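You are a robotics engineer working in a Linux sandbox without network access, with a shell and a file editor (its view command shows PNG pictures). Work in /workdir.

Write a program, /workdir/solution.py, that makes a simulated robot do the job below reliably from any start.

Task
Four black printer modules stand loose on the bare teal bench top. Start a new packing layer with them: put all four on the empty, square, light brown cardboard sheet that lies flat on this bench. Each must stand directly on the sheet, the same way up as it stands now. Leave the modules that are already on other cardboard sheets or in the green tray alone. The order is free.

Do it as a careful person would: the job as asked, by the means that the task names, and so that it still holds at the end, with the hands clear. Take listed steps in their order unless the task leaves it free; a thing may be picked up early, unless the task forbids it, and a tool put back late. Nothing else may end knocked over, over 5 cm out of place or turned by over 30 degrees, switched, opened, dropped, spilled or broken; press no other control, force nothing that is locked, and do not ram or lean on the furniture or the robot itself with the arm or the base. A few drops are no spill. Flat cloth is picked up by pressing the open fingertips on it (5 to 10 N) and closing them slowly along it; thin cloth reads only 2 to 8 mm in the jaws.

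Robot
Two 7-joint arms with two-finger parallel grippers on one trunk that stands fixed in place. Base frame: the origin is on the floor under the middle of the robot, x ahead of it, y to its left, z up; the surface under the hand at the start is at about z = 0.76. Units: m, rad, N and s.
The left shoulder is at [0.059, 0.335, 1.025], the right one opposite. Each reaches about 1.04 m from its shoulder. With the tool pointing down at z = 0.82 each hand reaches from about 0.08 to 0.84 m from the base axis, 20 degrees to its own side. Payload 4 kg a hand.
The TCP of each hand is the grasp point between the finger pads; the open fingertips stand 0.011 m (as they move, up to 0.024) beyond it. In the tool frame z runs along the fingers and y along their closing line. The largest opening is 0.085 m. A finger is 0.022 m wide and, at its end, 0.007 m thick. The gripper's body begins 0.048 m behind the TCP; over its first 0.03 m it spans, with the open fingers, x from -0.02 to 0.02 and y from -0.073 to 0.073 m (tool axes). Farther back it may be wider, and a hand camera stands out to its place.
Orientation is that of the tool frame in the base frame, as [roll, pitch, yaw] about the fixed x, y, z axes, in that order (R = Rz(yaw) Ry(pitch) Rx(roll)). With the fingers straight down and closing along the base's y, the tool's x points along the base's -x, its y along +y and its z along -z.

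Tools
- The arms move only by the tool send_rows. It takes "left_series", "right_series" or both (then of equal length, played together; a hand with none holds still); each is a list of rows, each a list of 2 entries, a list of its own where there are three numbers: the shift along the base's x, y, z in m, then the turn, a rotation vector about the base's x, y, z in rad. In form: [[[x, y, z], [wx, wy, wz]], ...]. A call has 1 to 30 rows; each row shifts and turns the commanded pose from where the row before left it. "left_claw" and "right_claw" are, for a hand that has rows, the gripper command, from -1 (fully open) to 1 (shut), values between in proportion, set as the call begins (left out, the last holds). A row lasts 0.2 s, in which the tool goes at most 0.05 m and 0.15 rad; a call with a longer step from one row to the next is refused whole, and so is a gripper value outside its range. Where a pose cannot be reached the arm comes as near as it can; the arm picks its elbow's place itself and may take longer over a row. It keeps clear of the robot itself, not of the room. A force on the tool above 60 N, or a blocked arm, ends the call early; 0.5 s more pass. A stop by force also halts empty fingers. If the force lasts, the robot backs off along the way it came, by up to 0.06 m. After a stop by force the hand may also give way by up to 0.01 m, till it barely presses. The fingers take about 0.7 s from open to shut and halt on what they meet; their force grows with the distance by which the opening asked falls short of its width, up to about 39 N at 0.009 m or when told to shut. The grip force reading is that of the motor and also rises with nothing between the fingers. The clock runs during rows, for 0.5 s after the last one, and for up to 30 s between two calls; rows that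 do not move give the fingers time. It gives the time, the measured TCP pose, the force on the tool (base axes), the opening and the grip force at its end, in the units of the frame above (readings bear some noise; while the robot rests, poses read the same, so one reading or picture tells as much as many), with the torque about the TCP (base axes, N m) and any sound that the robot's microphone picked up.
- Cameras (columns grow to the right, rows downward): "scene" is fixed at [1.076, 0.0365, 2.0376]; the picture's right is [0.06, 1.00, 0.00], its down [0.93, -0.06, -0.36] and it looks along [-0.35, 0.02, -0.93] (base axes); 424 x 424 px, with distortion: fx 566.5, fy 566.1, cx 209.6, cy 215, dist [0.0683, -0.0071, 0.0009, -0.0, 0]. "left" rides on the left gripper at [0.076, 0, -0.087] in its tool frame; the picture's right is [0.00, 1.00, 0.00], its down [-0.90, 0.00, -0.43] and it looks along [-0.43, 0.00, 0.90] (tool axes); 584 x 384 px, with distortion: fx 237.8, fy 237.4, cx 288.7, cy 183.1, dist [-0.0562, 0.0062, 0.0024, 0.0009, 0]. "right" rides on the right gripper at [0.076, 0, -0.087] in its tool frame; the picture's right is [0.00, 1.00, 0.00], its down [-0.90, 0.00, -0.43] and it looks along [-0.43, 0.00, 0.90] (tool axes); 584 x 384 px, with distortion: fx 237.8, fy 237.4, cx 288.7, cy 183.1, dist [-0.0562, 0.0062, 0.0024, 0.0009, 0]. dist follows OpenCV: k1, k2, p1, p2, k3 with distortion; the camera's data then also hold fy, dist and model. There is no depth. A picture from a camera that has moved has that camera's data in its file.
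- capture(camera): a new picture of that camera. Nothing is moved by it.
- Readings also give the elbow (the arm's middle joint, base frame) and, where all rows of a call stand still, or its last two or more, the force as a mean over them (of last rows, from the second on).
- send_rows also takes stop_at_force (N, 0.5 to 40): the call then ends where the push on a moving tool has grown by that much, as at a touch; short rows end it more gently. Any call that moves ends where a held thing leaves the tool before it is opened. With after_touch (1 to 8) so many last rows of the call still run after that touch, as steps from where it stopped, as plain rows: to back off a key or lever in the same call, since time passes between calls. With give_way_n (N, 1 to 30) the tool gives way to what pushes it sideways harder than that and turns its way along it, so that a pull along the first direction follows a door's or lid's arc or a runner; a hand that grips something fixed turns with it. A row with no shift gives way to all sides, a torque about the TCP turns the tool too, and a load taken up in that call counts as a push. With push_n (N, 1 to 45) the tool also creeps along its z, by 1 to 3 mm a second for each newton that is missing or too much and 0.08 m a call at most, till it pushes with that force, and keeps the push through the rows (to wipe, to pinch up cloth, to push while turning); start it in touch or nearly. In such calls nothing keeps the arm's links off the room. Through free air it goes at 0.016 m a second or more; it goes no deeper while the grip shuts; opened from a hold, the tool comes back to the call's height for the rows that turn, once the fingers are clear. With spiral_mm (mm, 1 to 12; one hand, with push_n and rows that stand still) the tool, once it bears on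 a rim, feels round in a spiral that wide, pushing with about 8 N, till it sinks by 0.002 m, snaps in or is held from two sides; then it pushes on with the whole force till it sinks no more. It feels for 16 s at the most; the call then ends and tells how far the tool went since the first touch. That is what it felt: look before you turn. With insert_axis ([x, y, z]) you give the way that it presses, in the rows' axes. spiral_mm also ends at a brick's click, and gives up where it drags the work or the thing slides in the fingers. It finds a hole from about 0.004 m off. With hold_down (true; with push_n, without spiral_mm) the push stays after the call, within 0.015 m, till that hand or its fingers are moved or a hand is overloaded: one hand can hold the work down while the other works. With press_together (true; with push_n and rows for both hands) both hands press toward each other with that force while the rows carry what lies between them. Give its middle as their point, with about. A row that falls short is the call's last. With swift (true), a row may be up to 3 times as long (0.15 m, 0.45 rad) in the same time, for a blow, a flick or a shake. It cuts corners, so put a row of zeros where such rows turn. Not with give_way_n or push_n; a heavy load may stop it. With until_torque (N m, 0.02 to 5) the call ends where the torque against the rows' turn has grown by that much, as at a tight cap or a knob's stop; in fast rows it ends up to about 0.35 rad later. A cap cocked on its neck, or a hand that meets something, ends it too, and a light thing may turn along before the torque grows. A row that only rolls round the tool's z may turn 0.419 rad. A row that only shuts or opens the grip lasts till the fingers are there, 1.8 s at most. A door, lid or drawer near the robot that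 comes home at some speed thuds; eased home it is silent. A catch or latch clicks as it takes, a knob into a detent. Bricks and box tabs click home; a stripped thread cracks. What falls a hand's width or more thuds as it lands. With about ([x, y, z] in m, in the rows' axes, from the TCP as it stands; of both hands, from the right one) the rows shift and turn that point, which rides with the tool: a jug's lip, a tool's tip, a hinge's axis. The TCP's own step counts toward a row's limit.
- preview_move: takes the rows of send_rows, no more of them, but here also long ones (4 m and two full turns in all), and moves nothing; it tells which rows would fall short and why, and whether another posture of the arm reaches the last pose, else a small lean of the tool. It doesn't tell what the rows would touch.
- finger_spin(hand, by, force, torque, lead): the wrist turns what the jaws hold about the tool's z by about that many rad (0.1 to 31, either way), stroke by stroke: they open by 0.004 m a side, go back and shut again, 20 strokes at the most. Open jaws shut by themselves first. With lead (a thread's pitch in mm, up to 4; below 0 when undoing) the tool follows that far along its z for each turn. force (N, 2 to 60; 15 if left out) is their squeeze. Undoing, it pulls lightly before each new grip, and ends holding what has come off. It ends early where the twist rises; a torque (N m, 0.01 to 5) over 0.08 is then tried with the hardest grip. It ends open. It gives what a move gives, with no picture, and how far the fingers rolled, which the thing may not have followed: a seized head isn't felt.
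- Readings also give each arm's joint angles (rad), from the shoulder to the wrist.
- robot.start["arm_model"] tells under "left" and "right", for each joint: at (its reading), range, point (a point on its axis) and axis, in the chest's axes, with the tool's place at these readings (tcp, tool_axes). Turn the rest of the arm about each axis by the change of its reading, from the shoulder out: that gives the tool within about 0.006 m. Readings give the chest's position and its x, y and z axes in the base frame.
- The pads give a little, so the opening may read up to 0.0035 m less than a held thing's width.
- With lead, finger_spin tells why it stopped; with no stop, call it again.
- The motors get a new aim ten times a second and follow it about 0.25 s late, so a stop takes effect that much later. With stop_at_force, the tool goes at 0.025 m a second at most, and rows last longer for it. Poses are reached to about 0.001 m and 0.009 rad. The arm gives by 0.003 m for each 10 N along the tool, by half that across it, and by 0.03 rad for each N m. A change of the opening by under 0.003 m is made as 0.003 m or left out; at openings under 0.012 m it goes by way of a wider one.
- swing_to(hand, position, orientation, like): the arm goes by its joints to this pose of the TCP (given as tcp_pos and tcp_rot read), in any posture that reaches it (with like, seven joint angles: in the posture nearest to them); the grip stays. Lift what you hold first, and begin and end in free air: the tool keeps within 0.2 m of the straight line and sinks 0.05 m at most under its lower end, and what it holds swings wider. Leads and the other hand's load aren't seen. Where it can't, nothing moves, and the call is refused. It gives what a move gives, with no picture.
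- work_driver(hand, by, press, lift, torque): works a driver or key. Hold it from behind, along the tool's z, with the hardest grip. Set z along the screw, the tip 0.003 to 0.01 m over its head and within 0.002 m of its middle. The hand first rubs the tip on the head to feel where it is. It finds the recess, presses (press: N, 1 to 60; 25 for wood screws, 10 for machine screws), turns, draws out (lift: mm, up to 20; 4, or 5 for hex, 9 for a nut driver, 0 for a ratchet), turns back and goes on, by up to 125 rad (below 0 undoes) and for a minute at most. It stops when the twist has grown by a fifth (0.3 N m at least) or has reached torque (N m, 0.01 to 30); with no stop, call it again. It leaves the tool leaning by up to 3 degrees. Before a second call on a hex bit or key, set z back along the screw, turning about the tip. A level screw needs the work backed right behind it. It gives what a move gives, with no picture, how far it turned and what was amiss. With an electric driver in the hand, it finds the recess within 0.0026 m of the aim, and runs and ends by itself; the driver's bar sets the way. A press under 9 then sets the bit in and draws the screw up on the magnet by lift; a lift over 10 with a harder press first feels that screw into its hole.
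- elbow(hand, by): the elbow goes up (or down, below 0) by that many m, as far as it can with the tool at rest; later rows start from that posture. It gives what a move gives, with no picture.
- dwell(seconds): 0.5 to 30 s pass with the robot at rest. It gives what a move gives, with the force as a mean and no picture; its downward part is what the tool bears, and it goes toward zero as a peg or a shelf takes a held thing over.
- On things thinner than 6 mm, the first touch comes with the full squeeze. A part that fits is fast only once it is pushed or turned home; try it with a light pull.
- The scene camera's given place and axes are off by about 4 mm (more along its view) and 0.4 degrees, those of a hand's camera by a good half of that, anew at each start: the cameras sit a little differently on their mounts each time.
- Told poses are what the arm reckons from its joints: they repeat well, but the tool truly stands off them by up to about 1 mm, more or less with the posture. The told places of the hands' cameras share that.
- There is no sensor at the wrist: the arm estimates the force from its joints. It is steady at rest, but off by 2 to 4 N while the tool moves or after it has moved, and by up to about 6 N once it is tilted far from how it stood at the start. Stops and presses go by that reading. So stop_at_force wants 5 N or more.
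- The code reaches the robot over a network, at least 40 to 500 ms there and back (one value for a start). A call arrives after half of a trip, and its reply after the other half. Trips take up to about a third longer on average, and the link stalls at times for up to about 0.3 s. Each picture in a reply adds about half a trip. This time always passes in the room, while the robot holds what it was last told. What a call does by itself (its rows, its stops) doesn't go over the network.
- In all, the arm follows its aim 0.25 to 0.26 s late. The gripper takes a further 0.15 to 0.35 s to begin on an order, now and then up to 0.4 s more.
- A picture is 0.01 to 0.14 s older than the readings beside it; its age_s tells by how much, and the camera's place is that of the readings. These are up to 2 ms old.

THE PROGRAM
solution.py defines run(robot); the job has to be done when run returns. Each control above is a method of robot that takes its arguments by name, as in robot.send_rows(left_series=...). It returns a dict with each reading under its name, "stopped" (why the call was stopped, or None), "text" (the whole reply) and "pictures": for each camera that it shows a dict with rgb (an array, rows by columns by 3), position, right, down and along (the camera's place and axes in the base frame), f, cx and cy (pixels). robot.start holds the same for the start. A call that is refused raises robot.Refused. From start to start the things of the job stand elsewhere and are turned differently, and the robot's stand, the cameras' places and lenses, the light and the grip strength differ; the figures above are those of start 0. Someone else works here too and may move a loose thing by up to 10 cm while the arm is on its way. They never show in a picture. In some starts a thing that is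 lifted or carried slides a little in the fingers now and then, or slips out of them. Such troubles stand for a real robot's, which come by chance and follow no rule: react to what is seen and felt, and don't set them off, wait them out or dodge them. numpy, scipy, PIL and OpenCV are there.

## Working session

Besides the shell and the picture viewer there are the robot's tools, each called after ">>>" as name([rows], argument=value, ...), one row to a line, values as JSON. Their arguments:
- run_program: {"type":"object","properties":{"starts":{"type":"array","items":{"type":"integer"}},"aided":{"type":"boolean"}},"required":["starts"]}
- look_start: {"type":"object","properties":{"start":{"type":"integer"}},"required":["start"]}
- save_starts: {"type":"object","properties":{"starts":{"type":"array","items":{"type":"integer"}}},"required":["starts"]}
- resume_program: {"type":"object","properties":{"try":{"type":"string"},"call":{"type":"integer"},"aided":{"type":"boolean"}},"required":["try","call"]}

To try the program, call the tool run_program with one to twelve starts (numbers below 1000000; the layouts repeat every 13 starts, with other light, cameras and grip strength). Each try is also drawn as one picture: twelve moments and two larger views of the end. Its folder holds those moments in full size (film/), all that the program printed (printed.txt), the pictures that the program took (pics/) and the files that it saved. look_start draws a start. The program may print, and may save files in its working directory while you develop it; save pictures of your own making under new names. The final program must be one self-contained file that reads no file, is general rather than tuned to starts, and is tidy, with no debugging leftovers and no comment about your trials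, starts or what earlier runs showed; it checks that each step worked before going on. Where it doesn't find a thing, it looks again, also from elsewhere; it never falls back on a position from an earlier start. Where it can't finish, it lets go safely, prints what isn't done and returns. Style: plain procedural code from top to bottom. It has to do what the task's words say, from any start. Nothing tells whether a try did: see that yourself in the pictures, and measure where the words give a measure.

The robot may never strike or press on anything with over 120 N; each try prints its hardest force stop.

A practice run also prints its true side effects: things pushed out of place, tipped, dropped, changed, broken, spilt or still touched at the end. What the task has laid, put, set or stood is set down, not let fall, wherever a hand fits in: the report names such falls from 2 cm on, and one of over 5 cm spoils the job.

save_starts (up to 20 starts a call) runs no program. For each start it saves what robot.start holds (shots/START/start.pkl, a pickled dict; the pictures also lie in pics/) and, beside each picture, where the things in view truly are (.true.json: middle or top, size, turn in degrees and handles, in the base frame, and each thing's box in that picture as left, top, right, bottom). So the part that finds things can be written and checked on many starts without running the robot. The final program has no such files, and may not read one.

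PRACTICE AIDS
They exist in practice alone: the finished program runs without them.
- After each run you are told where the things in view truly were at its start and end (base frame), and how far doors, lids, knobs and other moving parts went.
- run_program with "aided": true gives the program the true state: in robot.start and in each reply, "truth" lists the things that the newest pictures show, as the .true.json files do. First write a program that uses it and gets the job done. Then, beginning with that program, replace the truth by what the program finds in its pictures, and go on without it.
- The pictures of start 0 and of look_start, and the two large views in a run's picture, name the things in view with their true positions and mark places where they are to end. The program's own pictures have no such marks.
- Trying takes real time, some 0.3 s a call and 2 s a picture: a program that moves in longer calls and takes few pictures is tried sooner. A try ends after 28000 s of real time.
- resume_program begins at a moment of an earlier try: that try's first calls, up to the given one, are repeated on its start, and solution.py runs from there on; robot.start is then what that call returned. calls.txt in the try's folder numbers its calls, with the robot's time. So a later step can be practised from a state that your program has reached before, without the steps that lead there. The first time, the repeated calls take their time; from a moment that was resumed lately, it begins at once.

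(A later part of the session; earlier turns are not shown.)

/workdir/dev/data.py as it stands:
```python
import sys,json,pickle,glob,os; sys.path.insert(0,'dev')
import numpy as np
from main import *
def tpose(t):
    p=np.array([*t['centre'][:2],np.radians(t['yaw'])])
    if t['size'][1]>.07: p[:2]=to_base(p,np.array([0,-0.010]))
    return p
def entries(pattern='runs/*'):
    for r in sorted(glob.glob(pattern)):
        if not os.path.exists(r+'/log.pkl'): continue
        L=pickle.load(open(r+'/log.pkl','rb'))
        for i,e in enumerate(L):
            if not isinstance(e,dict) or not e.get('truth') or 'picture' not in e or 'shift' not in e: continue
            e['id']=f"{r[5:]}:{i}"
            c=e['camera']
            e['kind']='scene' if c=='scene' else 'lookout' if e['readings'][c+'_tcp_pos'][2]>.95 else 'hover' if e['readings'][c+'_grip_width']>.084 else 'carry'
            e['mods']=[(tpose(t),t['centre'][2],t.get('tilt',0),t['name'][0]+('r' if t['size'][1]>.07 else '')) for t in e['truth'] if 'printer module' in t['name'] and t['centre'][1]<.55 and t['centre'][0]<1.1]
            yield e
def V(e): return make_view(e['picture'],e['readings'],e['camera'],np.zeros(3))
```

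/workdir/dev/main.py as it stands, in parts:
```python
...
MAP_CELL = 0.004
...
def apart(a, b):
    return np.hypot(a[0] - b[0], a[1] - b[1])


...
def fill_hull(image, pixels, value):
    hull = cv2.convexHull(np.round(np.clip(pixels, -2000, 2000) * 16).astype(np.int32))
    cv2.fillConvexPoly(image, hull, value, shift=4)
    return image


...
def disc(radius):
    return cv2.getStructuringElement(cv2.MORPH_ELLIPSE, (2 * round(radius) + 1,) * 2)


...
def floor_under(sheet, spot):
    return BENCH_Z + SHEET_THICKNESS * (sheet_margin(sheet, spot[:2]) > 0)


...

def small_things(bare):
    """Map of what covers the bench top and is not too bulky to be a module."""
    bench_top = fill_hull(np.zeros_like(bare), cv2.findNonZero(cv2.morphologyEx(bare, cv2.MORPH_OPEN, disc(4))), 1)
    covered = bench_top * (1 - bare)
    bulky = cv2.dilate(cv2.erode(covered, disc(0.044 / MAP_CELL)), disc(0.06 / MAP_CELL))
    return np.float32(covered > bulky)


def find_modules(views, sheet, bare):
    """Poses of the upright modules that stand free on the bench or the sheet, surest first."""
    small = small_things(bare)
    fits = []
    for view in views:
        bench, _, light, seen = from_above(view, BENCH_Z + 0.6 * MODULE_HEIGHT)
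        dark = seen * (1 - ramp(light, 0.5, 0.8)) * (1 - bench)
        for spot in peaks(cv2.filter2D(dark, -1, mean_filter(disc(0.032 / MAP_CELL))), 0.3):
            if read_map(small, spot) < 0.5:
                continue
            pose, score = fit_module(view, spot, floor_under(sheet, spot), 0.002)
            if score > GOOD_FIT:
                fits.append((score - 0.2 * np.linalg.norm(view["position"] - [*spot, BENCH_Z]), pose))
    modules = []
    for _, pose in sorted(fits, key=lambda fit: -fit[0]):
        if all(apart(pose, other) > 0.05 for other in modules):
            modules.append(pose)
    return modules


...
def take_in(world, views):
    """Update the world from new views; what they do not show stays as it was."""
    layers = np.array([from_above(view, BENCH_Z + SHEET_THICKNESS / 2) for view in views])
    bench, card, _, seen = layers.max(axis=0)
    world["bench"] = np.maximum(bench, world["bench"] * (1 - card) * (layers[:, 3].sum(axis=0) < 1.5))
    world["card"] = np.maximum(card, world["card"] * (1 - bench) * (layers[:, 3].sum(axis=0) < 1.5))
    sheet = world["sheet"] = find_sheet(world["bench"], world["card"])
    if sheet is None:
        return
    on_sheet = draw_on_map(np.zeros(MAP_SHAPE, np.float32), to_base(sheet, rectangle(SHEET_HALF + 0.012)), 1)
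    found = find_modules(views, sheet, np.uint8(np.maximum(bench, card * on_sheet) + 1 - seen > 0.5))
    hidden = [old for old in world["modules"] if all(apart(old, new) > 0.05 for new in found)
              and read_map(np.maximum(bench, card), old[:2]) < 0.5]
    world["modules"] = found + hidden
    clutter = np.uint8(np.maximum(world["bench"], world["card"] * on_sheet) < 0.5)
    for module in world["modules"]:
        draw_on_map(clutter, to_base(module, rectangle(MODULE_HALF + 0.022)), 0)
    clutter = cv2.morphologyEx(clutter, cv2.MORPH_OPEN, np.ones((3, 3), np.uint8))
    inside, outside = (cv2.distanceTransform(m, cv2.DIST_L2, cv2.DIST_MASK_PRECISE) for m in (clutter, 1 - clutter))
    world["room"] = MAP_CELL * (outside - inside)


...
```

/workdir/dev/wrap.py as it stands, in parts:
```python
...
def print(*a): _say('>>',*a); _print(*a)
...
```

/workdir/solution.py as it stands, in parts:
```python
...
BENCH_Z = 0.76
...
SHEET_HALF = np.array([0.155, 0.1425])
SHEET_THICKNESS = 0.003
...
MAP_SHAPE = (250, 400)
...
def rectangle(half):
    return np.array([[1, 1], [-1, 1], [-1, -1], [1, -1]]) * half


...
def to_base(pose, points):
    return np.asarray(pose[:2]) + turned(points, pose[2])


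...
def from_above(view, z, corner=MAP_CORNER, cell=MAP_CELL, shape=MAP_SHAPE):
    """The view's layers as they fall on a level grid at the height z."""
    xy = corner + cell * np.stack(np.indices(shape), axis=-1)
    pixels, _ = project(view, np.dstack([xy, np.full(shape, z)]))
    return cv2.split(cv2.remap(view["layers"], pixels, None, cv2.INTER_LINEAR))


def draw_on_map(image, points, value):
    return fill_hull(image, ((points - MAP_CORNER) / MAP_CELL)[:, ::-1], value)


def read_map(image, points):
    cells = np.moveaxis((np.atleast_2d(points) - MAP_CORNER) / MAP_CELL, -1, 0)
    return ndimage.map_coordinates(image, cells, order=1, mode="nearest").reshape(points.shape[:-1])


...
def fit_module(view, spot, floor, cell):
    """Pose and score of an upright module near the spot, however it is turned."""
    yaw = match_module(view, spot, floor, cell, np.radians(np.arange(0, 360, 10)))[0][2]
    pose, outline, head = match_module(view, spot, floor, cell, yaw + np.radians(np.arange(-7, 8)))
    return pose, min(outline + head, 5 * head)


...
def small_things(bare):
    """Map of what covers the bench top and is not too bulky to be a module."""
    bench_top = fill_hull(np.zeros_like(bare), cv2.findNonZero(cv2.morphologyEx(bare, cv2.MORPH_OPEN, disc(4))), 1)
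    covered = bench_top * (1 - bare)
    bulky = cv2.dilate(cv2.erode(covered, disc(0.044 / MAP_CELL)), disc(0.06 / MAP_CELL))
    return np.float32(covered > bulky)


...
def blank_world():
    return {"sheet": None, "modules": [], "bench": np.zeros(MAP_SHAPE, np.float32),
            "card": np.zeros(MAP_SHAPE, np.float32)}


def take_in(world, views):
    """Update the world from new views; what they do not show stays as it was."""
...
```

>>> run_program(starts=[5121,5122,5123,5124,5125,5126,5127,5128,5129,5130,5131,5132])

```text
start 5121: the program ran to its end; ended at 238 s after 171 calls; force stops 0; side effects: none; picture: runs/015_start5121/film.png
truly, at the start (base frame, m): printer module middle [0.517, -0.343, 0.776], turned -77.0 degrees; square cardboard sheet middle [0.656, 0.064, 0.761], turned -69.0 degrees; printer module middle [0.923, 0.345, 0.776], turned -120.0 degrees; printer module middle [0.892, 0.034, 0.776], turned 174.0 degrees; tested printer module middle [0.892, -0.101, 0.776], turned -32.0 degrees; screw jar lid middle [0.53, 0.35, 0.814], turned -90.0 degrees; screw jar middle [0.53, 0.35, 0.789], turned -90.0 degrees; spare screw tray middle [0.7, 0.35, 0.767], turned -90.0 degrees; cardboard offcut middle [0.73, -0.362, 0.761], turned -91.0 degrees; screwdriver cord middle [0.807, -0.388, 0.766]
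truly, at the end (base frame, m): printer module middle [0.623, -0.024, 0.779], turned -68.0 degrees; square cardboard sheet middle [0.656, 0.064, 0.761], turned -69.0 degrees; printer module middle [0.689, 0.149, 0.779], turned -69.0 degrees; printer module middle [0.574, 0.091, 0.779], turned -158.0 degrees; tested printer module middle [0.741, 0.024, 0.779], turned -68.0 degrees; screw jar lid middle [0.53, 0.35, 0.814], turned -90.0 degrees; screw jar middle [0.53, 0.35, 0.789], turned -90.0 degrees; spare screw tray middle [0.7, 0.35, 0.767], turned -90.0 degrees; cardboard offcut middle [0.73, -0.362, 0.761], turned -91.0 degrees; screwdriver cord middle [0.807, -0.388, 0.766]
truly, parts that move: supply switch turns from -11 (shut) to 11 (open) degrees: 11 at the start, 11 to 11 on the way, 11 at the end; screwdriver speed dial turns from -50 (shut) to 50 (open) degrees: 50 at the start, 50 to 50 on the way, 50 at the end; start lever turns from 0 (shut) to 5 (open) degrees: -0 at the start, -0 to -0 on the way, -0 at the end; screwdriver bit turns from 0 (shut) to 360 (open) degrees: 0 at the start, 0 to 0 on the way, 0 at the end; direction switch slides from 0 (shut) to 8 (open) mm: -0 at the start, -0 to -0 on the way, -0 at the end
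The module slipped or did not get to its slot; looking again.
Done: all four modules stand on the sheet.

start 5122: the program ran to its end; ended at 183 s after 132 calls; force stops 0; side effects: none; picture: runs/015_start5122/film.png
truly, at the start (base frame, m): printer module middle [0.598, -0.169, 0.776], turned 104.0 degrees; square cardboard sheet middle [0.678, 0.065, 0.761], turned -90.0 degrees; printer module middle [0.87, 0.318, 0.776], turned -167.0 degrees; printer module middle [0.872, 0.057, 0.776], turned -155.0 degrees; tested printer module middle [0.889, -0.068, 0.776], turned -131.0 degrees; screw jar lid middle [0.53, 0.35, 0.814], turned -90.0 degrees; screw jar middle [0.53, 0.35, 0.789], turned -90.0 degrees; cardboard offcut middle [0.73, -0.362, 0.761], turned -91.0 degrees; spare screw tray middle [0.7, 0.35, 0.767], turned -90.0 degrees; screwdriver cord middle [0.807, -0.388, 0.766]
truly, at the end (base frame, m): printer module middle [0.616, 0.001, 0.779], turned 89.0 degrees; square cardboard sheet middle [0.678, 0.065, 0.761], turned -90.0 degrees; printer module middle [0.62, 0.138, 0.779], turned 180.0 degrees; printer module middle [0.742, 0.124, 0.779], turned -180.0 degrees; tested printer module middle [0.739, -0.001, 0.779], turned 179.0 degrees; screw jar lid middle [0.53, 0.35, 0.814], turned -90.0 degrees; screw jar middle [0.53, 0.35, 0.789], turned -90.0 degrees; spare screw tray middle [0.7, 0.35, 0.767], turned -90.0 degrees; cardboard offcut middle [0.73, -0.362, 0.761], turned -91.0 degrees; screwdriver cord middle [0.807, -0.388, 0.766]
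truly, parts that move: start lever turns from 0 (shut) to 5 (open) degrees: -0 at the start, -0 to -0 on the way, -0 at the end; screwdriver bit turns from 0 (shut) to 360 (open) degrees: 0 at the start, 0 to 0 on the way, 0 at the end
Done: all four modules stand on the sheet.

start 5123: the program ran to its end; ended at 223 s after 148 calls; force stops 0; side effects: none; picture: runs/015_start5123/film.png
truly, at the start (base frame, m): printer module middle [0.567, -0.4, 0.776], turned 52.0 degrees; square cardboard sheet middle [0.671, 0.052, 0.761], turned 92.0 degrees; printer module middle [0.882, 0.278, 0.776], turned -51.0 degrees; printer module middle [0.876, 0.037, 0.776], turned 109.0 degrees; tested printer module middle [0.886, -0.125, 0.776], turned 93.0 degrees; screw jar lid middle [0.53, 0.35, 0.814], turned -90.0 degrees; screw jar middle [0.53, 0.35, 0.789], turned -90.0 degrees; spare screw tray middle [0.7, 0.35, 0.767], turned -90.0 degrees; cardboard offcut middle [0.73, -0.362, 0.761], turned -91.0 degrees; screwdriver cord middle [0.807, -0.388, 0.766]
truly, at the end (base frame, m): printer module middle [0.612, -0.019, 0.779], turned 91.0 degrees; square cardboard sheet middle [0.671, 0.052, 0.761], turned 92.0 degrees; printer module middle [0.605, 0.119, 0.779], turned -88.0 degrees; printer module middle [0.725, 0.123, 0.779], turned 92.0 degrees; tested printer module middle [0.739, -0.013, 0.779], turned 93.0 degrees; screw jar lid middle [0.53, 0.35, 0.814], turned -90.0 degrees; screw jar middle [0.53, 0.35, 0.789], turned -90.0 degrees; spare screw tray middle [0.7, 0.35, 0.767], turned -90.0 degrees; cardboard offcut middle [0.73, -0.362, 0.761], turned -91.0 degrees; screwdriver cord middle [0.807, -0.388, 0.766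]
truly, parts that move: supply switch turns from -11 (shut) to 11 (open) degrees: 11 at the start, 11 to 11 on the way, 11 at the end; screwdriver speed dial turns from -50 (shut) to 50 (open) degrees: 50 at the start, 50 to 50 on the way, 50 at the end; start lever turns from 0 (shut) to 5 (open) degrees: -0 at the start, -0 to -0 on the way, -0 at the end; screwdriver bit turns from 0 (shut) to 360 (open) degrees: 0 at the start, 0 to 0 on the way, 0 at the end; direction switch slides from 0 (shut) to 8 (open) mm: -0 at the start, -0 to -0 on the way, -0 at the end
Done: all four modules stand on the sheet.

start 5124: the program ran to its end; ended at 219 s after 149 calls; force stops 0; side effects: none; picture: runs/015_start5124/film.png
truly, at the start (base frame, m): printer module middle [0.474, -0.235, 0.776], turned 144.0 degrees; square cardboard sheet middle [0.678, 0.065, 0.761], turned -90.0 degrees; printer module middle [0.883, 0.204, 0.776], turned 8.0 degrees; printer module middle [0.884, 0.058, 0.776], turned -143.0 degrees; tested printer module middle [0.819, -0.134, 0.776], turned 82.0 degrees; screw jar lid middle [0.53, 0.35, 0.814], turned -90.0 degrees; screw jar middle [0.53, 0.35, 0.789], turned -90.0 degrees; spare screw tray middle [0.7, 0.35, 0.767], turned -90.0 degrees; cardboard offcut middle [0.73, -0.362, 0.761], turned -91.0 degrees; screwdriver cord middle [0.807, -0.388, 0.766]
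truly, at the end (base frame, m): printer module middle [0.614, -0.007, 0.779], turned -178.0 degrees; square cardboard sheet middle [0.678, 0.065, 0.761], turned -90.0 degrees; printer module middle [0.615, 0.134, 0.779], turned -2.0 degrees; printer module middle [0.751, 0.13, 0.779], turned -91.0 degrees; tested printer module middle [0.74, -0.002, 0.779], turned 92.0 degrees; screw jar lid middle [0.53, 0.35, 0.814], turned -90.0 degrees; screw jar middle [0.53, 0.35, 0.789], turned -90.0 degrees; spare screw tray middle [0.7, 0.35, 0.767], turned -90.0 degrees; cardboard offcut middle [0.73, -0.362, 0.761], turned -91.0 degrees; screwdriver cord middle [0.807, -0.388, 0.766]
truly, parts that move: start lever turns from 0 (shut) to 5 (open) degrees: -0 at the start, -0 to -0 on the way, -0 at the end; screwdriver bit turns from 0 (shut) to 360 (open) degrees: 0 at the start, 0 to 0 on the way, 0 at the end
A module may rest on its nose; stroking it level.
Done: all four modules stand on the sheet.

start 5125: the program ran to its end; ended at 183 s after 138 calls; force stops 0; side effects: none; picture: runs/015_start5125/film.png
truly, at the start (base frame, m): printer module middle [0.487, -0.067, 0.776], turned 158.0 degrees; square cardboard sheet middle [0.781, 0.115, 0.761], turned -151.0 degrees; printer module middle [0.923, 0.433, 0.776], turned 176.0 degrees; printer module middle [0.97, 0.156, 0.776], turned 95.0 degrees; tested printer module middle [0.89, -0.075, 0.776], turned -3.0 degrees; screw jar lid middle [0.58, 0.4, 0.814], turned -90.0 degrees; screw jar middle [0.58, 0.4, 0.789], turned -90.0 degrees; spare screw tray middle [0.75, 0.4, 0.767], turned -90.0 degrees
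truly, at the end (base frame, m): printer module middle [0.695, 0.136, 0.779], turned -152.0 degrees; square cardboard sheet middle [0.781, 0.115, 0.761], turned -151.0 degrees; printer module middle [0.81, 0.204, 0.779], turned -151.0 degrees; printer module middle [0.862, 0.088, 0.779], turned 119.0 degrees; tested printer module middle [0.758, 0.027, 0.779], turned 31.0 degrees; screw jar lid middle [0.58, 0.4, 0.814], turned -90.0 degrees; screw jar middle [0.58, 0.4, 0.789], turned -90.0 degrees; spare screw tray middle [0.75, 0.4, 0.767], turned -90.0 degrees; cardboard offcut middle [0.78, -0.312, 0.761], turned -91.0 degrees
truly, parts that move: screwdriver bit turns from 0 (shut) to 360 (open) degrees: 0 at the start, 0 to 0 on the way, 0 at the end; direction switch slides from 0 (shut) to 8 (open) mm: -0 at the start, -0 to -0 on the way, -0 at the end; start lever turns from 0 (shut) to 5 (open) degrees: -0 at the start, -0 to -0 on the way, -0 at the end
Done: all four modules stand on the sheet.

start 5126: the program ran to its end; ended at 240 s after 151 calls; force stops 0; side effects: none; picture: runs/015_start5126/film.png
truly, at the start (base frame, m): printer module middle [0.415, -0.171, 0.776], turned -37.0 degrees; square cardboard sheet middle [0.654, 0.136, 0.761], turned 180.0 degrees; printer module middle [0.882, 0.298, 0.776], turned -11.0 degrees; printer module middle [0.88, 0.14, 0.776], turned 151.0 degrees; tested printer module middle [0.807, -0.071, 0.776], turned 157.0 degrees; screw jar lid middle [0.53, 0.35, 0.814], turned -90.0 degrees; screw jar middle [0.53, 0.35, 0.789], turned -90.0 degrees; spare screw tray middle [0.7, 0.35, 0.767], turned -90.0 degrees; cardboard offcut middle [0.73, -0.362, 0.761], turned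 -91.0 degrees
truly, at the end (base frame, m): printer module middle [0.591, 0.196, 0.779], turned 89.0 degrees; square cardboard sheet middle [0.654, 0.136, 0.761], turned 180.0 degrees; printer module middle [0.728, 0.199, 0.779], turned -1.0 degrees; printer module middle [0.726, 0.063, 0.779], turned 179.0 degrees; tested printer module middle [0.588, 0.076, 0.779], turned 180.0 degrees; screw jar lid middle [0.53, 0.35, 0.814], turned -90.0 degrees; screw jar middle [0.53, 0.35, 0.789], turned -90.0 degrees; spare screw tray middle [0.7, 0.35, 0.767], turned -90.0 degrees; cardboard offcut middle [0.73, -0.362, 0.761], turned -91.0 degrees; screwdriver cord middle [0.807, -0.388, 0.766]
truly, parts that move: start lever turns from 0 (shut) to 5 (open) degrees: -0 at the start, -0 to -0 on the way, -0 at the end
Done: all four modules stand on the sheet.

start 5127: the program ran to its end; ended at 214 s after 159 calls; force stops 0; side effects: none; picture: runs/015_start5127/film.png
truly, at the start (base frame, m): printer module middle [0.483, -0.398, 0.776], turned -11.0 degrees; square cardboard sheet middle [0.661, 0.078, 0.761], turned 14.0 degrees; printer module middle [0.842, 0.383, 0.776], turned 145.0 degrees; printer module middle [0.882, 0.058, 0.776], turned -166.0 degrees; tested printer module middle [0.877, -0.091, 0.776], turned -109.0 degrees; screw jar lid middle [0.53, 0.35, 0.814], turned -90.0 degrees; screw jar middle [0.53, 0.35, 0.789], turned -90.0 degrees; spare screw tray middle [0.7, 0.35, 0.767], turned -90.0 degrees; cardboard offcut middle [0.73, -0.362, 0.761], turned -91.0 degrees; screwdriver cord middle [0.807, -0.388, 0.766]
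truly, at the end (base frame, m): printer module middle [0.581, 0.122, 0.779], turned 14.0 degrees; square cardboard sheet middle [0.661, 0.078, 0.761], turned 14.0 degrees; printer module middle [0.71, 0.154, 0.779], turned 105.0 degrees; printer module middle [0.613, -0.013, 0.779], turned -167.0 degrees; tested printer module middle [0.745, 0.038, 0.779], turned -76.0 degrees; screw jar lid middle [0.53, 0.35, 0.814], turned -90.0 degrees; screw jar middle [0.53, 0.35, 0.789], turned -90.0 degrees; spare screw tray middle [0.7, 0.35, 0.767], turned -90.0 degrees; cardboard offcut middle [0.73, -0.362, 0.761], turned -91.0 degrees; screwdriver cord middle [0.807, -0.388, 0.766]
truly, parts that move: supply switch turns from -11 (shut) to 11 (open) degrees: 11 at the start, 11 to 11 on the way, 11 at the end; screwdriver speed dial turns from -50 (shut) to 50 (open) degrees: 50 at the start, 50 to 50 on the way, 50 at the end; start lever turns from 0 (shut) to 5 (open) degrees: -0 at the start, -0 to -0 on the way, -0 at the end; screwdriver bit turns from 0 (shut) to 360 (open) degrees: 0 at the start, 0 to 0 on the way, 0 at the end; direction switch slides from 0 (shut) to 8 (open) mm: -0 at the start, -0 to -0 on the way, -0 at the end
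Done: all four modules stand on the sheet.

start 5128: the program ran to its end; ended at 210 s after 154 calls; force stops 0; side effects: none; picture: runs/015_start5128/film.png
truly, at the start (base frame, m): printer module middle [0.412, -0.141, 0.776], turned -96.0 degrees; square cardboard sheet middle [0.704, 0.163, 0.761], turned 179.0 degrees; printer module middle [0.889, 0.427, 0.776], turned 45.0 degrees; printer module middle [0.91, 0.15, 0.776], turned -70.0 degrees; tested printer module middle [0.696, -0.072, 0.776], turned 43.0 degrees; screw jar lid middle [0.53, 0.4, 0.814], turned -90.0 degrees; screw jar middle [0.53, 0.4, 0.789], turned -90.0 degrees; spare screw tray middle [0.7, 0.4, 0.767], turned -90.0 degrees
truly, at the end (base frame, m): printer module middle [0.412, -0.141, 0.776], turned -96.0 degrees; square cardboard sheet middle [0.704, 0.163, 0.761], turned 179.0 degrees; printer module middle [0.773, 0.223, 0.779], turned 0.0 degrees; printer module middle [0.782, 0.096, 0.779], turned -92.0 degrees; tested printer module middle [0.638, 0.098, 0.779], turned 88.0 degrees; screw jar lid middle [0.53, 0.4, 0.814], turned -90.0 degrees; screw jar middle [0.53, 0.4, 0.789], turned -90.0 degrees; spare screw tray middle [0.7, 0.4, 0.767], turned -90.0 degrees; cardboard offcut middle [0.73, -0.312, 0.761], turned -91.0 degrees; screwdriver cord middle [0.807, -0.338, 0.766]; supply switch middle [0.767, -0.558, 0.819], turned to 11.0 degrees (shut -11.0, open 11.0)
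truly, parts that move: supply switch turns from -11 (shut) to 11 (open) degrees: 11 at the start, 11 to 11 on the way, 11 at the end; start lever turns from 0 (shut) to 5 (open) degrees: -0 at the start, -0 to -0 on the way, -0 at the end; direction switch slides from 0 (shut) to 8 (open) mm: -0 at the start, -0 to -0 on the way, -0 at the end; screwdriver speed dial turns from -50 (shut) to 50 (open) degrees: 50 at the start, 50 to 50 on the way, 50 at the end; tester lid turns from 0 (shut) to 105 (open) degrees: 105 at the start, 105 to 105 on the way, 105 at the end; screwdriver bit turns from 0 (shut) to 360 (open) degrees: 0 at the start, 0 to 0 on the way, 0 at the end
Not done: only 3 of the 4 modules stand on the sheet.

start 5129: the program ran to its end; ended at 209 s after 133 calls; force stops 0; side effects: none; picture: runs/015_start5129/film.png
truly, at the start (base frame, m): printer module middle [0.601, -0.187, 0.776], turned 119.0 degrees; square cardboard sheet middle [0.741, 0.108, 0.761], turned -171.0 degrees; printer module middle [0.954, 0.19, 0.776], turned 33.0 degrees; printer module middle [0.942, 0.08, 0.776], turned -90.0 degrees; tested printer module middle [0.937, -0.033, 0.776], turned 26.0 degrees; screw jar lid middle [0.58, 0.4, 0.814], turned -90.0 degrees; screw jar middle [0.58, 0.4, 0.789], turned -90.0 degrees; spare screw tray middle [0.75, 0.4, 0.767], turned -90.0 degrees; cardboard offcut middle [0.78, -0.312, 0.761], turned -91.0 degrees
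truly, at the end (base frame, m): printer module middle [0.683, 0.037, 0.779], turned 99.0 degrees; square cardboard sheet middle [0.741, 0.108, 0.761], turned -171.0 degrees; printer module middle [0.798, 0.179, 0.779], turned 12.0 degrees; printer module middle [0.677, 0.16, 0.779], turned -83.0 degrees; tested printer module middle [0.818, 0.057, 0.779], turned 9.0 degrees; screw jar lid middle [0.58, 0.4, 0.814], turned -90.0 degrees; screw jar middle [0.58, 0.4, 0.789], turned -90.0 degrees; spare screw tray middle [0.75, 0.4, 0.767], turned -90.0 degrees; cardboard offcut middle [0.78, -0.312, 0.761], turned -91.0 degrees
truly, parts that move: supply switch turns from -11 (shut) to 11 (open) degrees: 11 at the start, 11 to 11 on the way, 11 at the end; screwdriver bit turns from 0 (shut) to 360 (open) degrees: 0 at the start, 0 to 0 on the way, 0 at the end; start lever turns from 0 (shut) to 5 (open) degrees: -0 at the start, -0 to -0 on the way, -0 at the end; direction switch slides from 0 (shut) to 8 (open) mm: -0 at the start, -0 to -0 on the way, -0 at the end
Done: all four modules stand on the sheet.

start 5130: the program ran to its end; ended at 181 s after 154 calls; force stops 0; side effects: none; picture: runs/015_start5130/film.png
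truly, at the start (base frame, m): printer module middle [0.446, -0.314, 0.776], turned -10.0 degrees; square cardboard sheet middle [0.679, 0.047, 0.761], turned 4.0 degrees; printer module middle [0.826, 0.358, 0.776], turned -115.0 degrees; printer module middle [0.906, 0.22, 0.776], turned -102.0 degrees; tested printer module middle [0.872, -0.083, 0.776], turned 123.0 degrees; screw jar lid middle [0.53, 0.35, 0.814], turned -90.0 degrees; screw jar middle [0.53, 0.35, 0.789], turned -90.0 degrees; spare screw tray middle [0.7, 0.35, 0.767], turned -90.0 degrees
truly, at the end (base frame, m): printer module middle [0.619, -0.019, 0.779], turned 4.0 degrees; square cardboard sheet middle [0.679, 0.047, 0.761], turned 4.0 degrees; printer module middle [0.608, 0.106, 0.779], turned -86.0 degrees; printer module middle [0.752, 0.114, 0.779], turned -86.0 degrees; tested printer module middle [0.75, -0.01, 0.779], turned 95.0 degrees; screw jar lid middle [0.53, 0.35, 0.814], turned -90.0 degrees; screw jar middle [0.53, 0.35, 0.789], turned -90.0 degrees; spare screw tray middle [0.7, 0.35, 0.767], turned -90.0 degrees; cardboard offcut middle [0.73, -0.362, 0.761], turned -91.0 degrees; screwdriver cord middle [0.807, -0.388, 0.766]
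truly, parts that move: start lever turns from 0 (shut) to 5 (open) degrees: -0 at the start, -0 to -0 on the way, -0 at the end; screwdriver bit turns from 0 (shut) to 360 (open) degrees: 0 at the start, 0 to 0 on the way, 0 at the end; direction switch slides from 0 (shut) to 8 (open) mm: -0 at the start, -0 to -0 on the way, -0 at the end; supply switch turns from -11 (shut) to 11 (open) degrees: 11 at the start, 11 to 11 on the way, 11 at the end
A module may rest on its nose; stroking it level.
Done: all four modules stand on the sheet.

start 5131: the program ran to its end; ended at 196 s after 143 calls; force stops 0; side effects: none; picture: runs/015_start5131/film.png
truly, at the start (base frame, m): printer module middle [0.398, -0.185, 0.776], turned 84.0 degrees; square cardboard sheet middle [0.626, -0.014, 0.761], turned 178.0 degrees; printer module middle [0.841, 0.369, 0.776], turned 150.0 degrees; printer module middle [0.786, 0.238, 0.776], turned -18.0 degrees; tested printer module middle [0.825, 0.032, 0.776], turned 96.0 degrees; screw jar lid middle [0.48, 0.35, 0.814], turned -90.0 degrees; screw jar middle [0.48, 0.35, 0.789], turned -90.0 degrees; spare screw tray middle [0.65, 0.35, 0.767], turned -90.0 degrees; cardboard offcut middle [0.68, -0.362, 0.761], turned -91.0 degrees
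truly, at the end (base frame, m): printer module middle [0.558, -0.072, 0.779], turned 88.0 degrees; square cardboard sheet middle [0.626, -0.014, 0.761], turned 178.0 degrees; printer module middle [0.699, 0.046, 0.779], turned 178.0 degrees; printer module middle [0.565, 0.061, 0.779], turned -1.0 degrees; tested printer module middle [0.694, -0.079, 0.779], turned 88.0 degrees; screw jar lid middle [0.48, 0.35, 0.814], turned -90.0 degrees; screw jar middle [0.48, 0.35, 0.789], turned -90.0 degrees; spare screw tray middle [0.65, 0.35, 0.767], turned -90.0 degrees; cardboard offcut middle [0.68, -0.362, 0.761], turned -91.0 degrees; screwdriver cord middle [0.757, -0.388, 0.766]; small module board middle [0.789, 0.248, 0.761], turned -18.0 degrees
truly, parts that move: start lever turns from 0 (shut) to 5 (open) degrees: -0 at the start, -0 to -0 on the way, -0 at the end; direction switch slides from 0 (shut) to 8 (open) mm: -0 at the start, -0 to -0 on the way, -0 at the end; screwdriver bit turns from 0 (shut) to 360 (open) degrees: 0 at the start, 0 to 0 on the way, 0 at the end
Done: all four modules stand on the sheet.

start 5132: the program ran to its end; ended at 217 s after 155 calls; force stops 0; side effects: none; picture: runs/015_start5132/film.png
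truly, at the start (base frame, m): printer module middle [0.572, -0.277, 0.776], turned -1.0 degrees; square cardboard sheet middle [0.654, 0.123, 0.761], turned -123.0 degrees; printer module middle [0.902, 0.215, 0.776], turned -153.0 degrees; printer module middle [0.877, 0.115, 0.776], turned -80.0 degrees; tested printer module middle [0.898, -0.035, 0.776], turned -95.0 degrees; screw jar lid middle [0.53, 0.4, 0.814], turned -90.0 degrees; screw jar middle [0.53, 0.4, 0.789], turned -90.0 degrees; cardboard offcut middle [0.73, -0.312, 0.761], turned -91.0 degrees; spare screw tray middle [0.7, 0.4, 0.767], turned -90.0 degrees; screwdriver cord middle [0.807, -0.338, 0.766]
truly, at the end (base frame, m): printer module middle [0.565, 0.103, 0.779], turned -32.0 degrees; square cardboard sheet middle [0.654, 0.123, 0.761], turned -123.0 degrees; printer module middle [0.742, 0.143, 0.779], turned -123.0 degrees; printer module middle [0.648, 0.21, 0.779], turned -123.0 degrees; tested printer module middle [0.67, 0.034, 0.779], turned -122.0 degrees; screw jar lid middle [0.53, 0.4, 0.814], turned -90.0 degrees; screw jar middle [0.53, 0.4, 0.789], turned -90.0 degrees; spare screw tray middle [0.7, 0.4, 0.767], turned -90.0 degrees; cardboard offcut middle [0.73, -0.312, 0.761], turned -91.0 degrees; screwdriver cord middle [0.807, -0.338, 0.766]; supply switch middle [0.767, -0.558, 0.819], turned to 11.0 degrees (shut -11.0, open 11.0)
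truly, parts that move: supply switch turns from -11 (shut) to 11 (open) degrees: 11 at the start, 11 to 11 on the way, 11 at the end; screwdriver speed dial turns from -50 (shut) to 50 (open) degrees: 50 at the start, 50 to 50 on the way, 50 at the end; start lever turns from 0 (shut) to 5 (open) degrees: -0 at the start, -0 to -0 on the way, -0 at the end; screwdriver bit turns from 0 (shut) to 360 (open) degrees: 0 at the start, 0 to 0 on the way, 0 at the end; direction switch slides from 0 (shut) to 8 (open) mm: -0 at the start, -0 to -0 on the way, -0 at the end
A module may rest on its nose; stroking it level.
Done: all four modules stand on the sheet.
```

```bash
cd /workdir; cp solution.py dev/final_v3.py; cat > dev/onlysurvey.py <<'E'

# ---- experiment: survey only, from every lookout
COUNT=9
def choose_pick(*a): return None
E
cat dev/main.py dev/wrap.py dev/onlysurvey.py > solution.py
```

```text
(no output)
```

>>> run_program(starts=[5128], aided=true)

```text
start 5128: the program ran to its end; ended at 46 s after 22 calls; force stops 0; side effects: none; picture: runs/016_start5128/film.png
truly, at the start (base frame, m): printer module middle [0.412, -0.141, 0.776], turned -96.0 degrees; square cardboard sheet middle [0.704, 0.163, 0.761], turned 179.0 degrees; printer module middle [0.889, 0.427, 0.776], turned 45.0 degrees; printer module middle [0.91, 0.15, 0.776], turned -70.0 degrees; tested printer module middle [0.696, -0.072, 0.776], turned 43.0 degrees; screw jar lid middle [0.53, 0.4, 0.814], turned -90.0 degrees; screw jar middle [0.53, 0.4, 0.789], turned -90.0 degrees; spare screw tray middle [0.7, 0.4, 0.767], turned -90.0 degrees
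truly, at the end (base frame, m): printer module middle [0.412, -0.141, 0.776], turned -96.0 degrees; square cardboard sheet middle [0.704, 0.163, 0.761], turned 179.0 degrees; printer module middle [0.889, 0.427, 0.776], turned 45.0 degrees; printer module middle [0.91, 0.15, 0.776], turned -70.0 degrees; tested printer module middle [0.696, -0.072, 0.776], turned 43.0 degrees; screw jar lid middle [0.53, 0.4, 0.814], turned -90.0 degrees; screw jar middle [0.53, 0.4, 0.789], turned -90.0 degrees; spare screw tray middle [0.7, 0.4, 0.767], turned -90.0 degrees; cardboard offcut middle [0.73, -0.312, 0.761], turned -91.0 degrees; screwdriver cord middle [0.807, -0.338, 0.766]; supply switch middle [0.767, -0.558, 0.819], turned to 11.0 degrees (shut -11.0, open 11.0)
truly, parts that move: supply switch turns from -11 (shut) to 11 (open) degrees: 11 at the start, 11 to 11 on the way, 11 at the end; start lever turns from 0 (shut) to 5 (open) degrees: -0 at the start, -0 to -0 on the way, -0 at the end; direction switch slides from 0 (shut) to 8 (open) mm: -0 at the start, -0 to -0 on the way, -0 at the end; screwdriver bit turns from 0 (shut) to 360 (open) degrees: 0 at the start, 0 to 0 on the way, 0 at the end; screwdriver speed dial turns from -50 (shut) to 50 (open) degrees: 50 at the start, 50 to 50 on the way, 50 at the end; tester lid turns from 0 (shut) to 105 (open) degrees: 105 at the start, 105 to 105 on the way, 105 at the end
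Not done: only 0 of the 9 modules stand on the sheet.
```

```bash
cd /workdir; cp dev/final_v3.py solution.py; grep WORLD runs/016_start5128/dev.txt; cat > dev/t9.py <<'E'
from data import *
E=list(entries(sys.argv[1])); spot=np.array(eval(sys.argv[2])); world=blank_world(); T=[]
for i in range(0,len(E),3):
    vs=[V(e) for e in E[i:i+3]]; take_in(world,vs); sheet=world['sheet']
    layers = np.array([from_above(v, BENCH_Z + SHEET_THICKNESS / 2) for v in vs]); bench, card, _, seen = layers.max(axis=0)
    on_sheet = draw_on_map(np.zeros(MAP_SHAPE, np.float32), to_base(sheet, rectangle(SHEET_HALF + 0.012)), 1)
    bare=np.uint8(np.maximum(bench, card * on_sheet) + 1 - seen > 0.5); small=small_things(bare)
    print(i,'small',read_map(small,spot),[round(float(fit_module(v,spot,.76,.002)[1]),2) for v in vs])
    T.append(np.dstack([bare*120+small*135,bare*120,bare*120]).astype(np.uint8))
    if i==0: first=np.hstack([cv2.resize(v['rgb'],(int(v['rgb'].shape[1]*384/v['rgb'].shape[0]),384)) for v in vs])
M=np.hstack(T); first=np.pad(first,((0,0),(0,M.shape[1]-first.shape[1]),(0,0)))
cv2.imwrite('dev/o.png',np.vstack([first,M])[...,::-1])
E
python dev/t9.py runs/016_start5128 0.412,-0.141
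```

```text
WORLD [0.71, 0.16, -0.017] [[0.698, -0.074, 0.803], [0.892, 0.428, 0.75], [0.904, 0.146, -1.257]] 0.7s
WORLD [0.71, 0.16, -0.017] [[0.896, 0.428, 0.803], [0.702, -0.074, 0.733], [0.91, 0.142, -1.361]] 0.4s
WORLD [0.706, 0.164, -0.017] [[0.892, 0.428, 0.803], [0.902, 0.146, -1.204], [0.698, -0.07, 0.733]] 0.8s
WORLD [0.706, 0.164, -0.017] [[0.698, -0.076, 0.82], [0.892, 0.428, 0.803], [0.906, 0.142, -1.361]] 0.7s
0 small 0.0 [1.01, 0.0, 1.01]
3 small 0.0 [1.07, 0.77, 0.99]
6 small 0.0 [0.0, 0.0, 1.01]
9 small 0.0 [0.0, 0.0, 0.98]
```

View /workdir/dev/o.png

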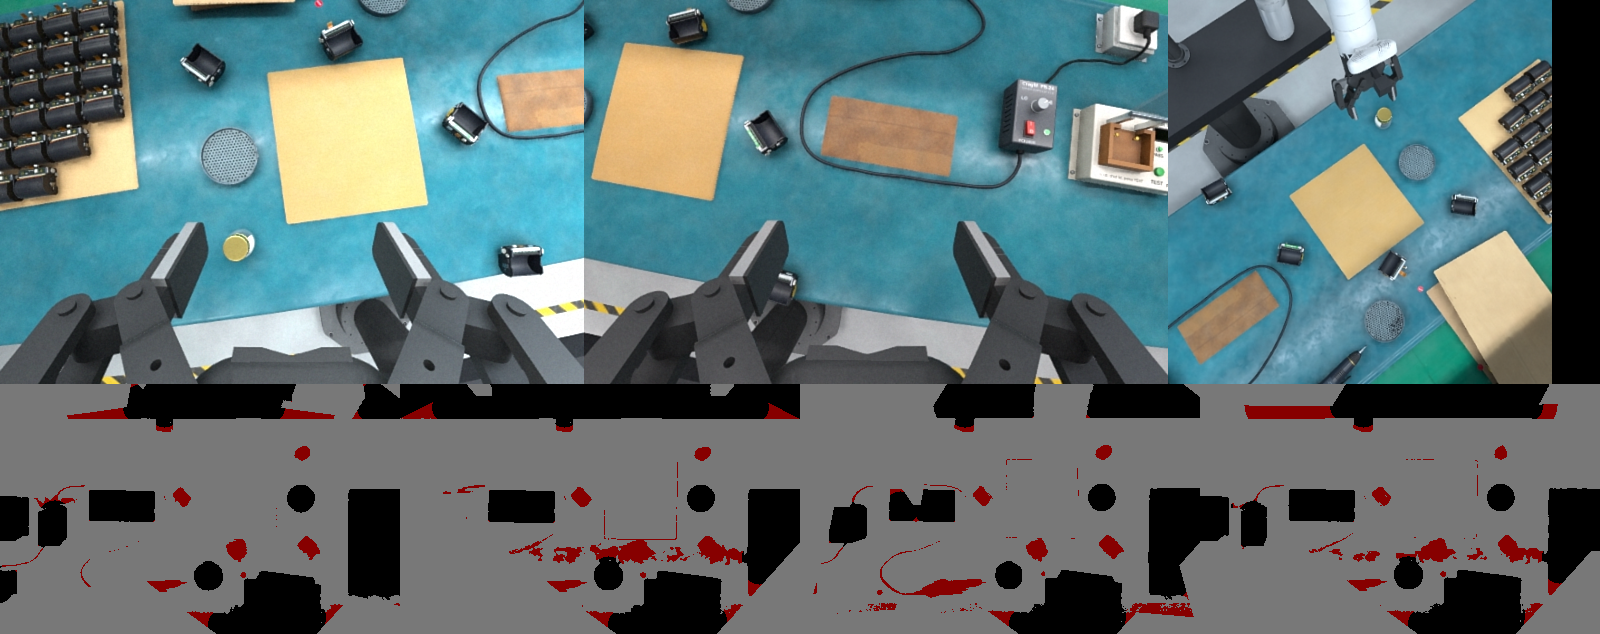

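```bash
cd /workdir; python - <<'E'
s=open('dev/main.py').read()
def rep(a,b):
    global s
    assert s.count(a)==1,(s.count(a),a)
    s=s.replace(a,b)
rep('''def small_things(bare):
    """Map of what covers the bench top and is not too bulky to be a module."""
    bench_top = fill_hull(np.zeros_like(bare), cv2.findNonZero(cv2.morphologyEx(bare, cv2.MORPH_OPEN, disc(4))), 1)
    covered = bench_top * (1 - bare)
''','''def small_things(bench, covered):
    """Map of what covers the bench top, within its outline, and is not too bulky to be a module."""
    patches = cv2.morphologyEx(np.uint8(bench > 0.5), cv2.MORPH_OPEN, disc(4))
    covered = covered * fill_hull(np.zeros_like(patches), cv2.findNonZero(patches), 1)
''')
rep('''def find_modules(views, sheet, bare):
    """Poses of the upright modules that stand free on the bench or the sheet, surest first."""
    small = small_things(bare)
''','''def find_modules(views, sheet, small):
    """Poses of the upright modules among the small things on the bench or the sheet, surest first."""
''')
rep('''    found = find_modules(views, sheet, np.uint8(np.maximum(bench, card * on_sheet) + 1 - seen > 0.5))
''','''    covered = seen - np.maximum(bench, card * on_sheet) > 0.5
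    found = find_modules(views, sheet, small_things(world["bench"], covered))
''')
open('dev/main.py','w').write(s)
E
cat > dev/t10.py <<'E'
# margins of the first-lookout survey on every logged survey
from data import *
import main
from multiprocessing import Pool
def job(r):
    cv2.setNumThreads(1); E=list(entries(r)); out=[]
    for i in range(len(E)-2):
        G=E[i:i+3]
        if [e['kind'] for e in G]!=['lookout','lookout','scene'] or abs(G[0]['readings']['left_tcp_pos'][0]-.58)>.01: continue
        vs=[V(e) for e in G]; w=blank_world(); cap={}; st=small_things
        def spy(b,c): cap['a']=(b,c); return st(b,c)
        main.small_things=spy; take_in(w,vs); main.small_things=st
        if w['sheet'] is None: out.append((G[0]['id'],'nosheet')); continue
        b,c=cap['a']; p=cv2.morphologyEx(np.uint8(b>.5),cv2.MORPH_OPEN,disc(4)); hull=fill_hull(np.zeros_like(p),cv2.findNonZero(p),1); cov=np.uint8(c*hull)
        thick=ndimage.maximum_filter(cv2.distanceTransform(cov,cv2.DIST_L2,5)*MAP_CELL,footprint=disc(15)); inside=cv2.distanceTransform(hull,cv2.DIST_L2,5)*MAP_CELL
        M={tuple(np.round(m[0],3)):m for e in G for m in e['mods']}.values()
        for m in M:
            sc=sorted([float(fit_module(v,m[0],floor_under(w['sheet'],m[0]),.002)[1]) for v in vs])
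            out.append((G[0]['id'],'mod',m[0][:2].round(2).tolist(),any(apart(m[0],f)<.015 for f in w['modules']),round(sc[-1],2),round(float(read_map(thick,m[0][:2])),3),round(float(read_map(inside,m[0][:2])),3),m[2]))
        for f in w['modules']:
            if all(apart(f,m[0])>.015 for m in M): out.append((G[0]['id'],'false',f.round(2).tolist()))
    return out
if __name__=='__main__':
    runs=[r for p in sys.argv[1:] for r in sorted(glob.glob(p))]
    with Pool(2) as p: O=sum(p.map(job,runs,1),[])
    M=[o for o in O if o[1]=='mod']; print(len(runs),'runs',len(M),'modules; missed',[o for o in M if not o[3]]); print('other',[o for o in O if o[1]!='mod'])
    for name,k,sg in(('score',4,1),('thick(limit .044)',5,-1),('inside',6,1)): print(name,[(o[0],o[2],o[k]) for o in sorted(M,key=lambda o:sg*o[k])[:5]])
E
time python dev/t10.py 'runs/007*' 'runs/01[0-36]*'
```

```text
30 runs 712 modules; missed []
other [('007_start10:0', 'false', [0.99, -0.78, -1.48]), ('007_start10:40', 'false', [0.98, -0.78, -1.22]), ('007_start11:0', 'false', [0.99, -0.77, -1.43]), ('007_start12:0', 'false', [1.04, -0.29, 1.68]), ('007_start7:0', 'false', [1.04, -0.78, -1.41]), ('007_start7:30', 'false', [1.04, -0.78, -1.48]), ('007_start7:40', 'false', [1.04, -0.78, -1.48]), ('010_start10:0', 'false', [0.99, -0.77, -1.48]), ('010_start10:40', 'false', [0.99, -0.78, -1.57]), ('010_start10:57', 'false', [0.98, -0.78, -1.22]), ('010_start10:72', 'false', [0.98, -0.78, -1.22]), ('010_start10:75', 'false', [0.98, -0.78, -1.22]), ('010_start10:78', 'false', [0.99, -0.78, -1.54]), ('011_start10:0', 'false', [0.99, -0.78, -1.54]), ('011_start10:40', 'false', [0.99, -0.77, -1.45]), ('011_start10:57', 'false', [0.99, -0.78, -1.54]), ('011_start10:72', 'false', [0.99, -0.78, -1.54]), ('011_start10:75',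 'false', [0.99, -0.77, -1.47]), ('011_start3:36', 'false', [1.04, -0.78, -1.48]), ('011_start6:0', 'false', [0.98, -0.77, -1.13]), ('011_start6:39', 'false', [0.98, -0.78, -1.55]), ('011_start6:90', 'false', [0.98, -0.78, -1.55]), ('011_start7:0', 'false', [1.04, -0.78, -1.48]), ('011_start7:17', 'false', [1.04, -0.78, -1.47]), ('011_start7:35', 'false', [1.04, -0.78, -1.47]), ('011_start7:50', 'false', [1.04, -0.78, -1.48]), ('011_start7:65', 'false', [1.04, -0.78, -1.48]), ('011_start7:68', 'false', [1.04, -0.78, -1.47]), ('012_start200:60', 'false', [0.99, -0.82, -1.31]), ('012_start202:11', 'false', [1.04, -0.78, -1.48]), ('012_start205:0', 'false', [0.99, -0.77, -1.48]), ('012_start205:21', 'false', [0.99, -0.78, -1.59]), ('012_start205:73', 'false', [0.99, -0.78, -1.55]), ('012_start206:52', 'false', [0.99, -0.78, -1.48]), ('012_start211:9', 'false', [1.04, -0.78, -1.57]), ('012_start211:26', 'false', [1.04, -0.78, -1.57]), ('012_start211:59', 'false', [1.04, -0.77, -1.48]), ('012_start211:74', 'false', [1.04, -0.78, -1.48]), ('012_start211:77', 'false', [1.04, -0.78, -1.48])]
score [('007_start8:20', [0.75, 0.11], 0.78), ('011_start6:87', [0.64, 0.22], 0.78), ('011_start7:17', [0.94, -0.03], 0.78), ('007_start8:40', [0.75, 0.11], 0.79), ('011_start6:59', [0.76, 0.1], 0.8)]
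thick(limit .044) [('011_start6:0', [0.9, 0.15], 0.038), ('011_start6:20', [0.9, 0.15], 0.038), ('012_start209:10', [0.89, 0.04], 0.038), ('012_start209:29', [0.89, 0.04], 0.038), ('012_start209:65', [0.89, 0.04], 0.038)]
inside [('016_start5128:0', [0.41, -0.14], 0.03), ('011_start6:0', [0.41, -0.14], 0.034), ('011_start6:20', [0.41, -0.14], 0.034), ('011_start6:39', [0.41, -0.14], 0.034), ('011_start6:59', [0.41, -0.14], 0.034)]
real	2m43.322s
user	5m21.125s
sys	0m1.843s
```

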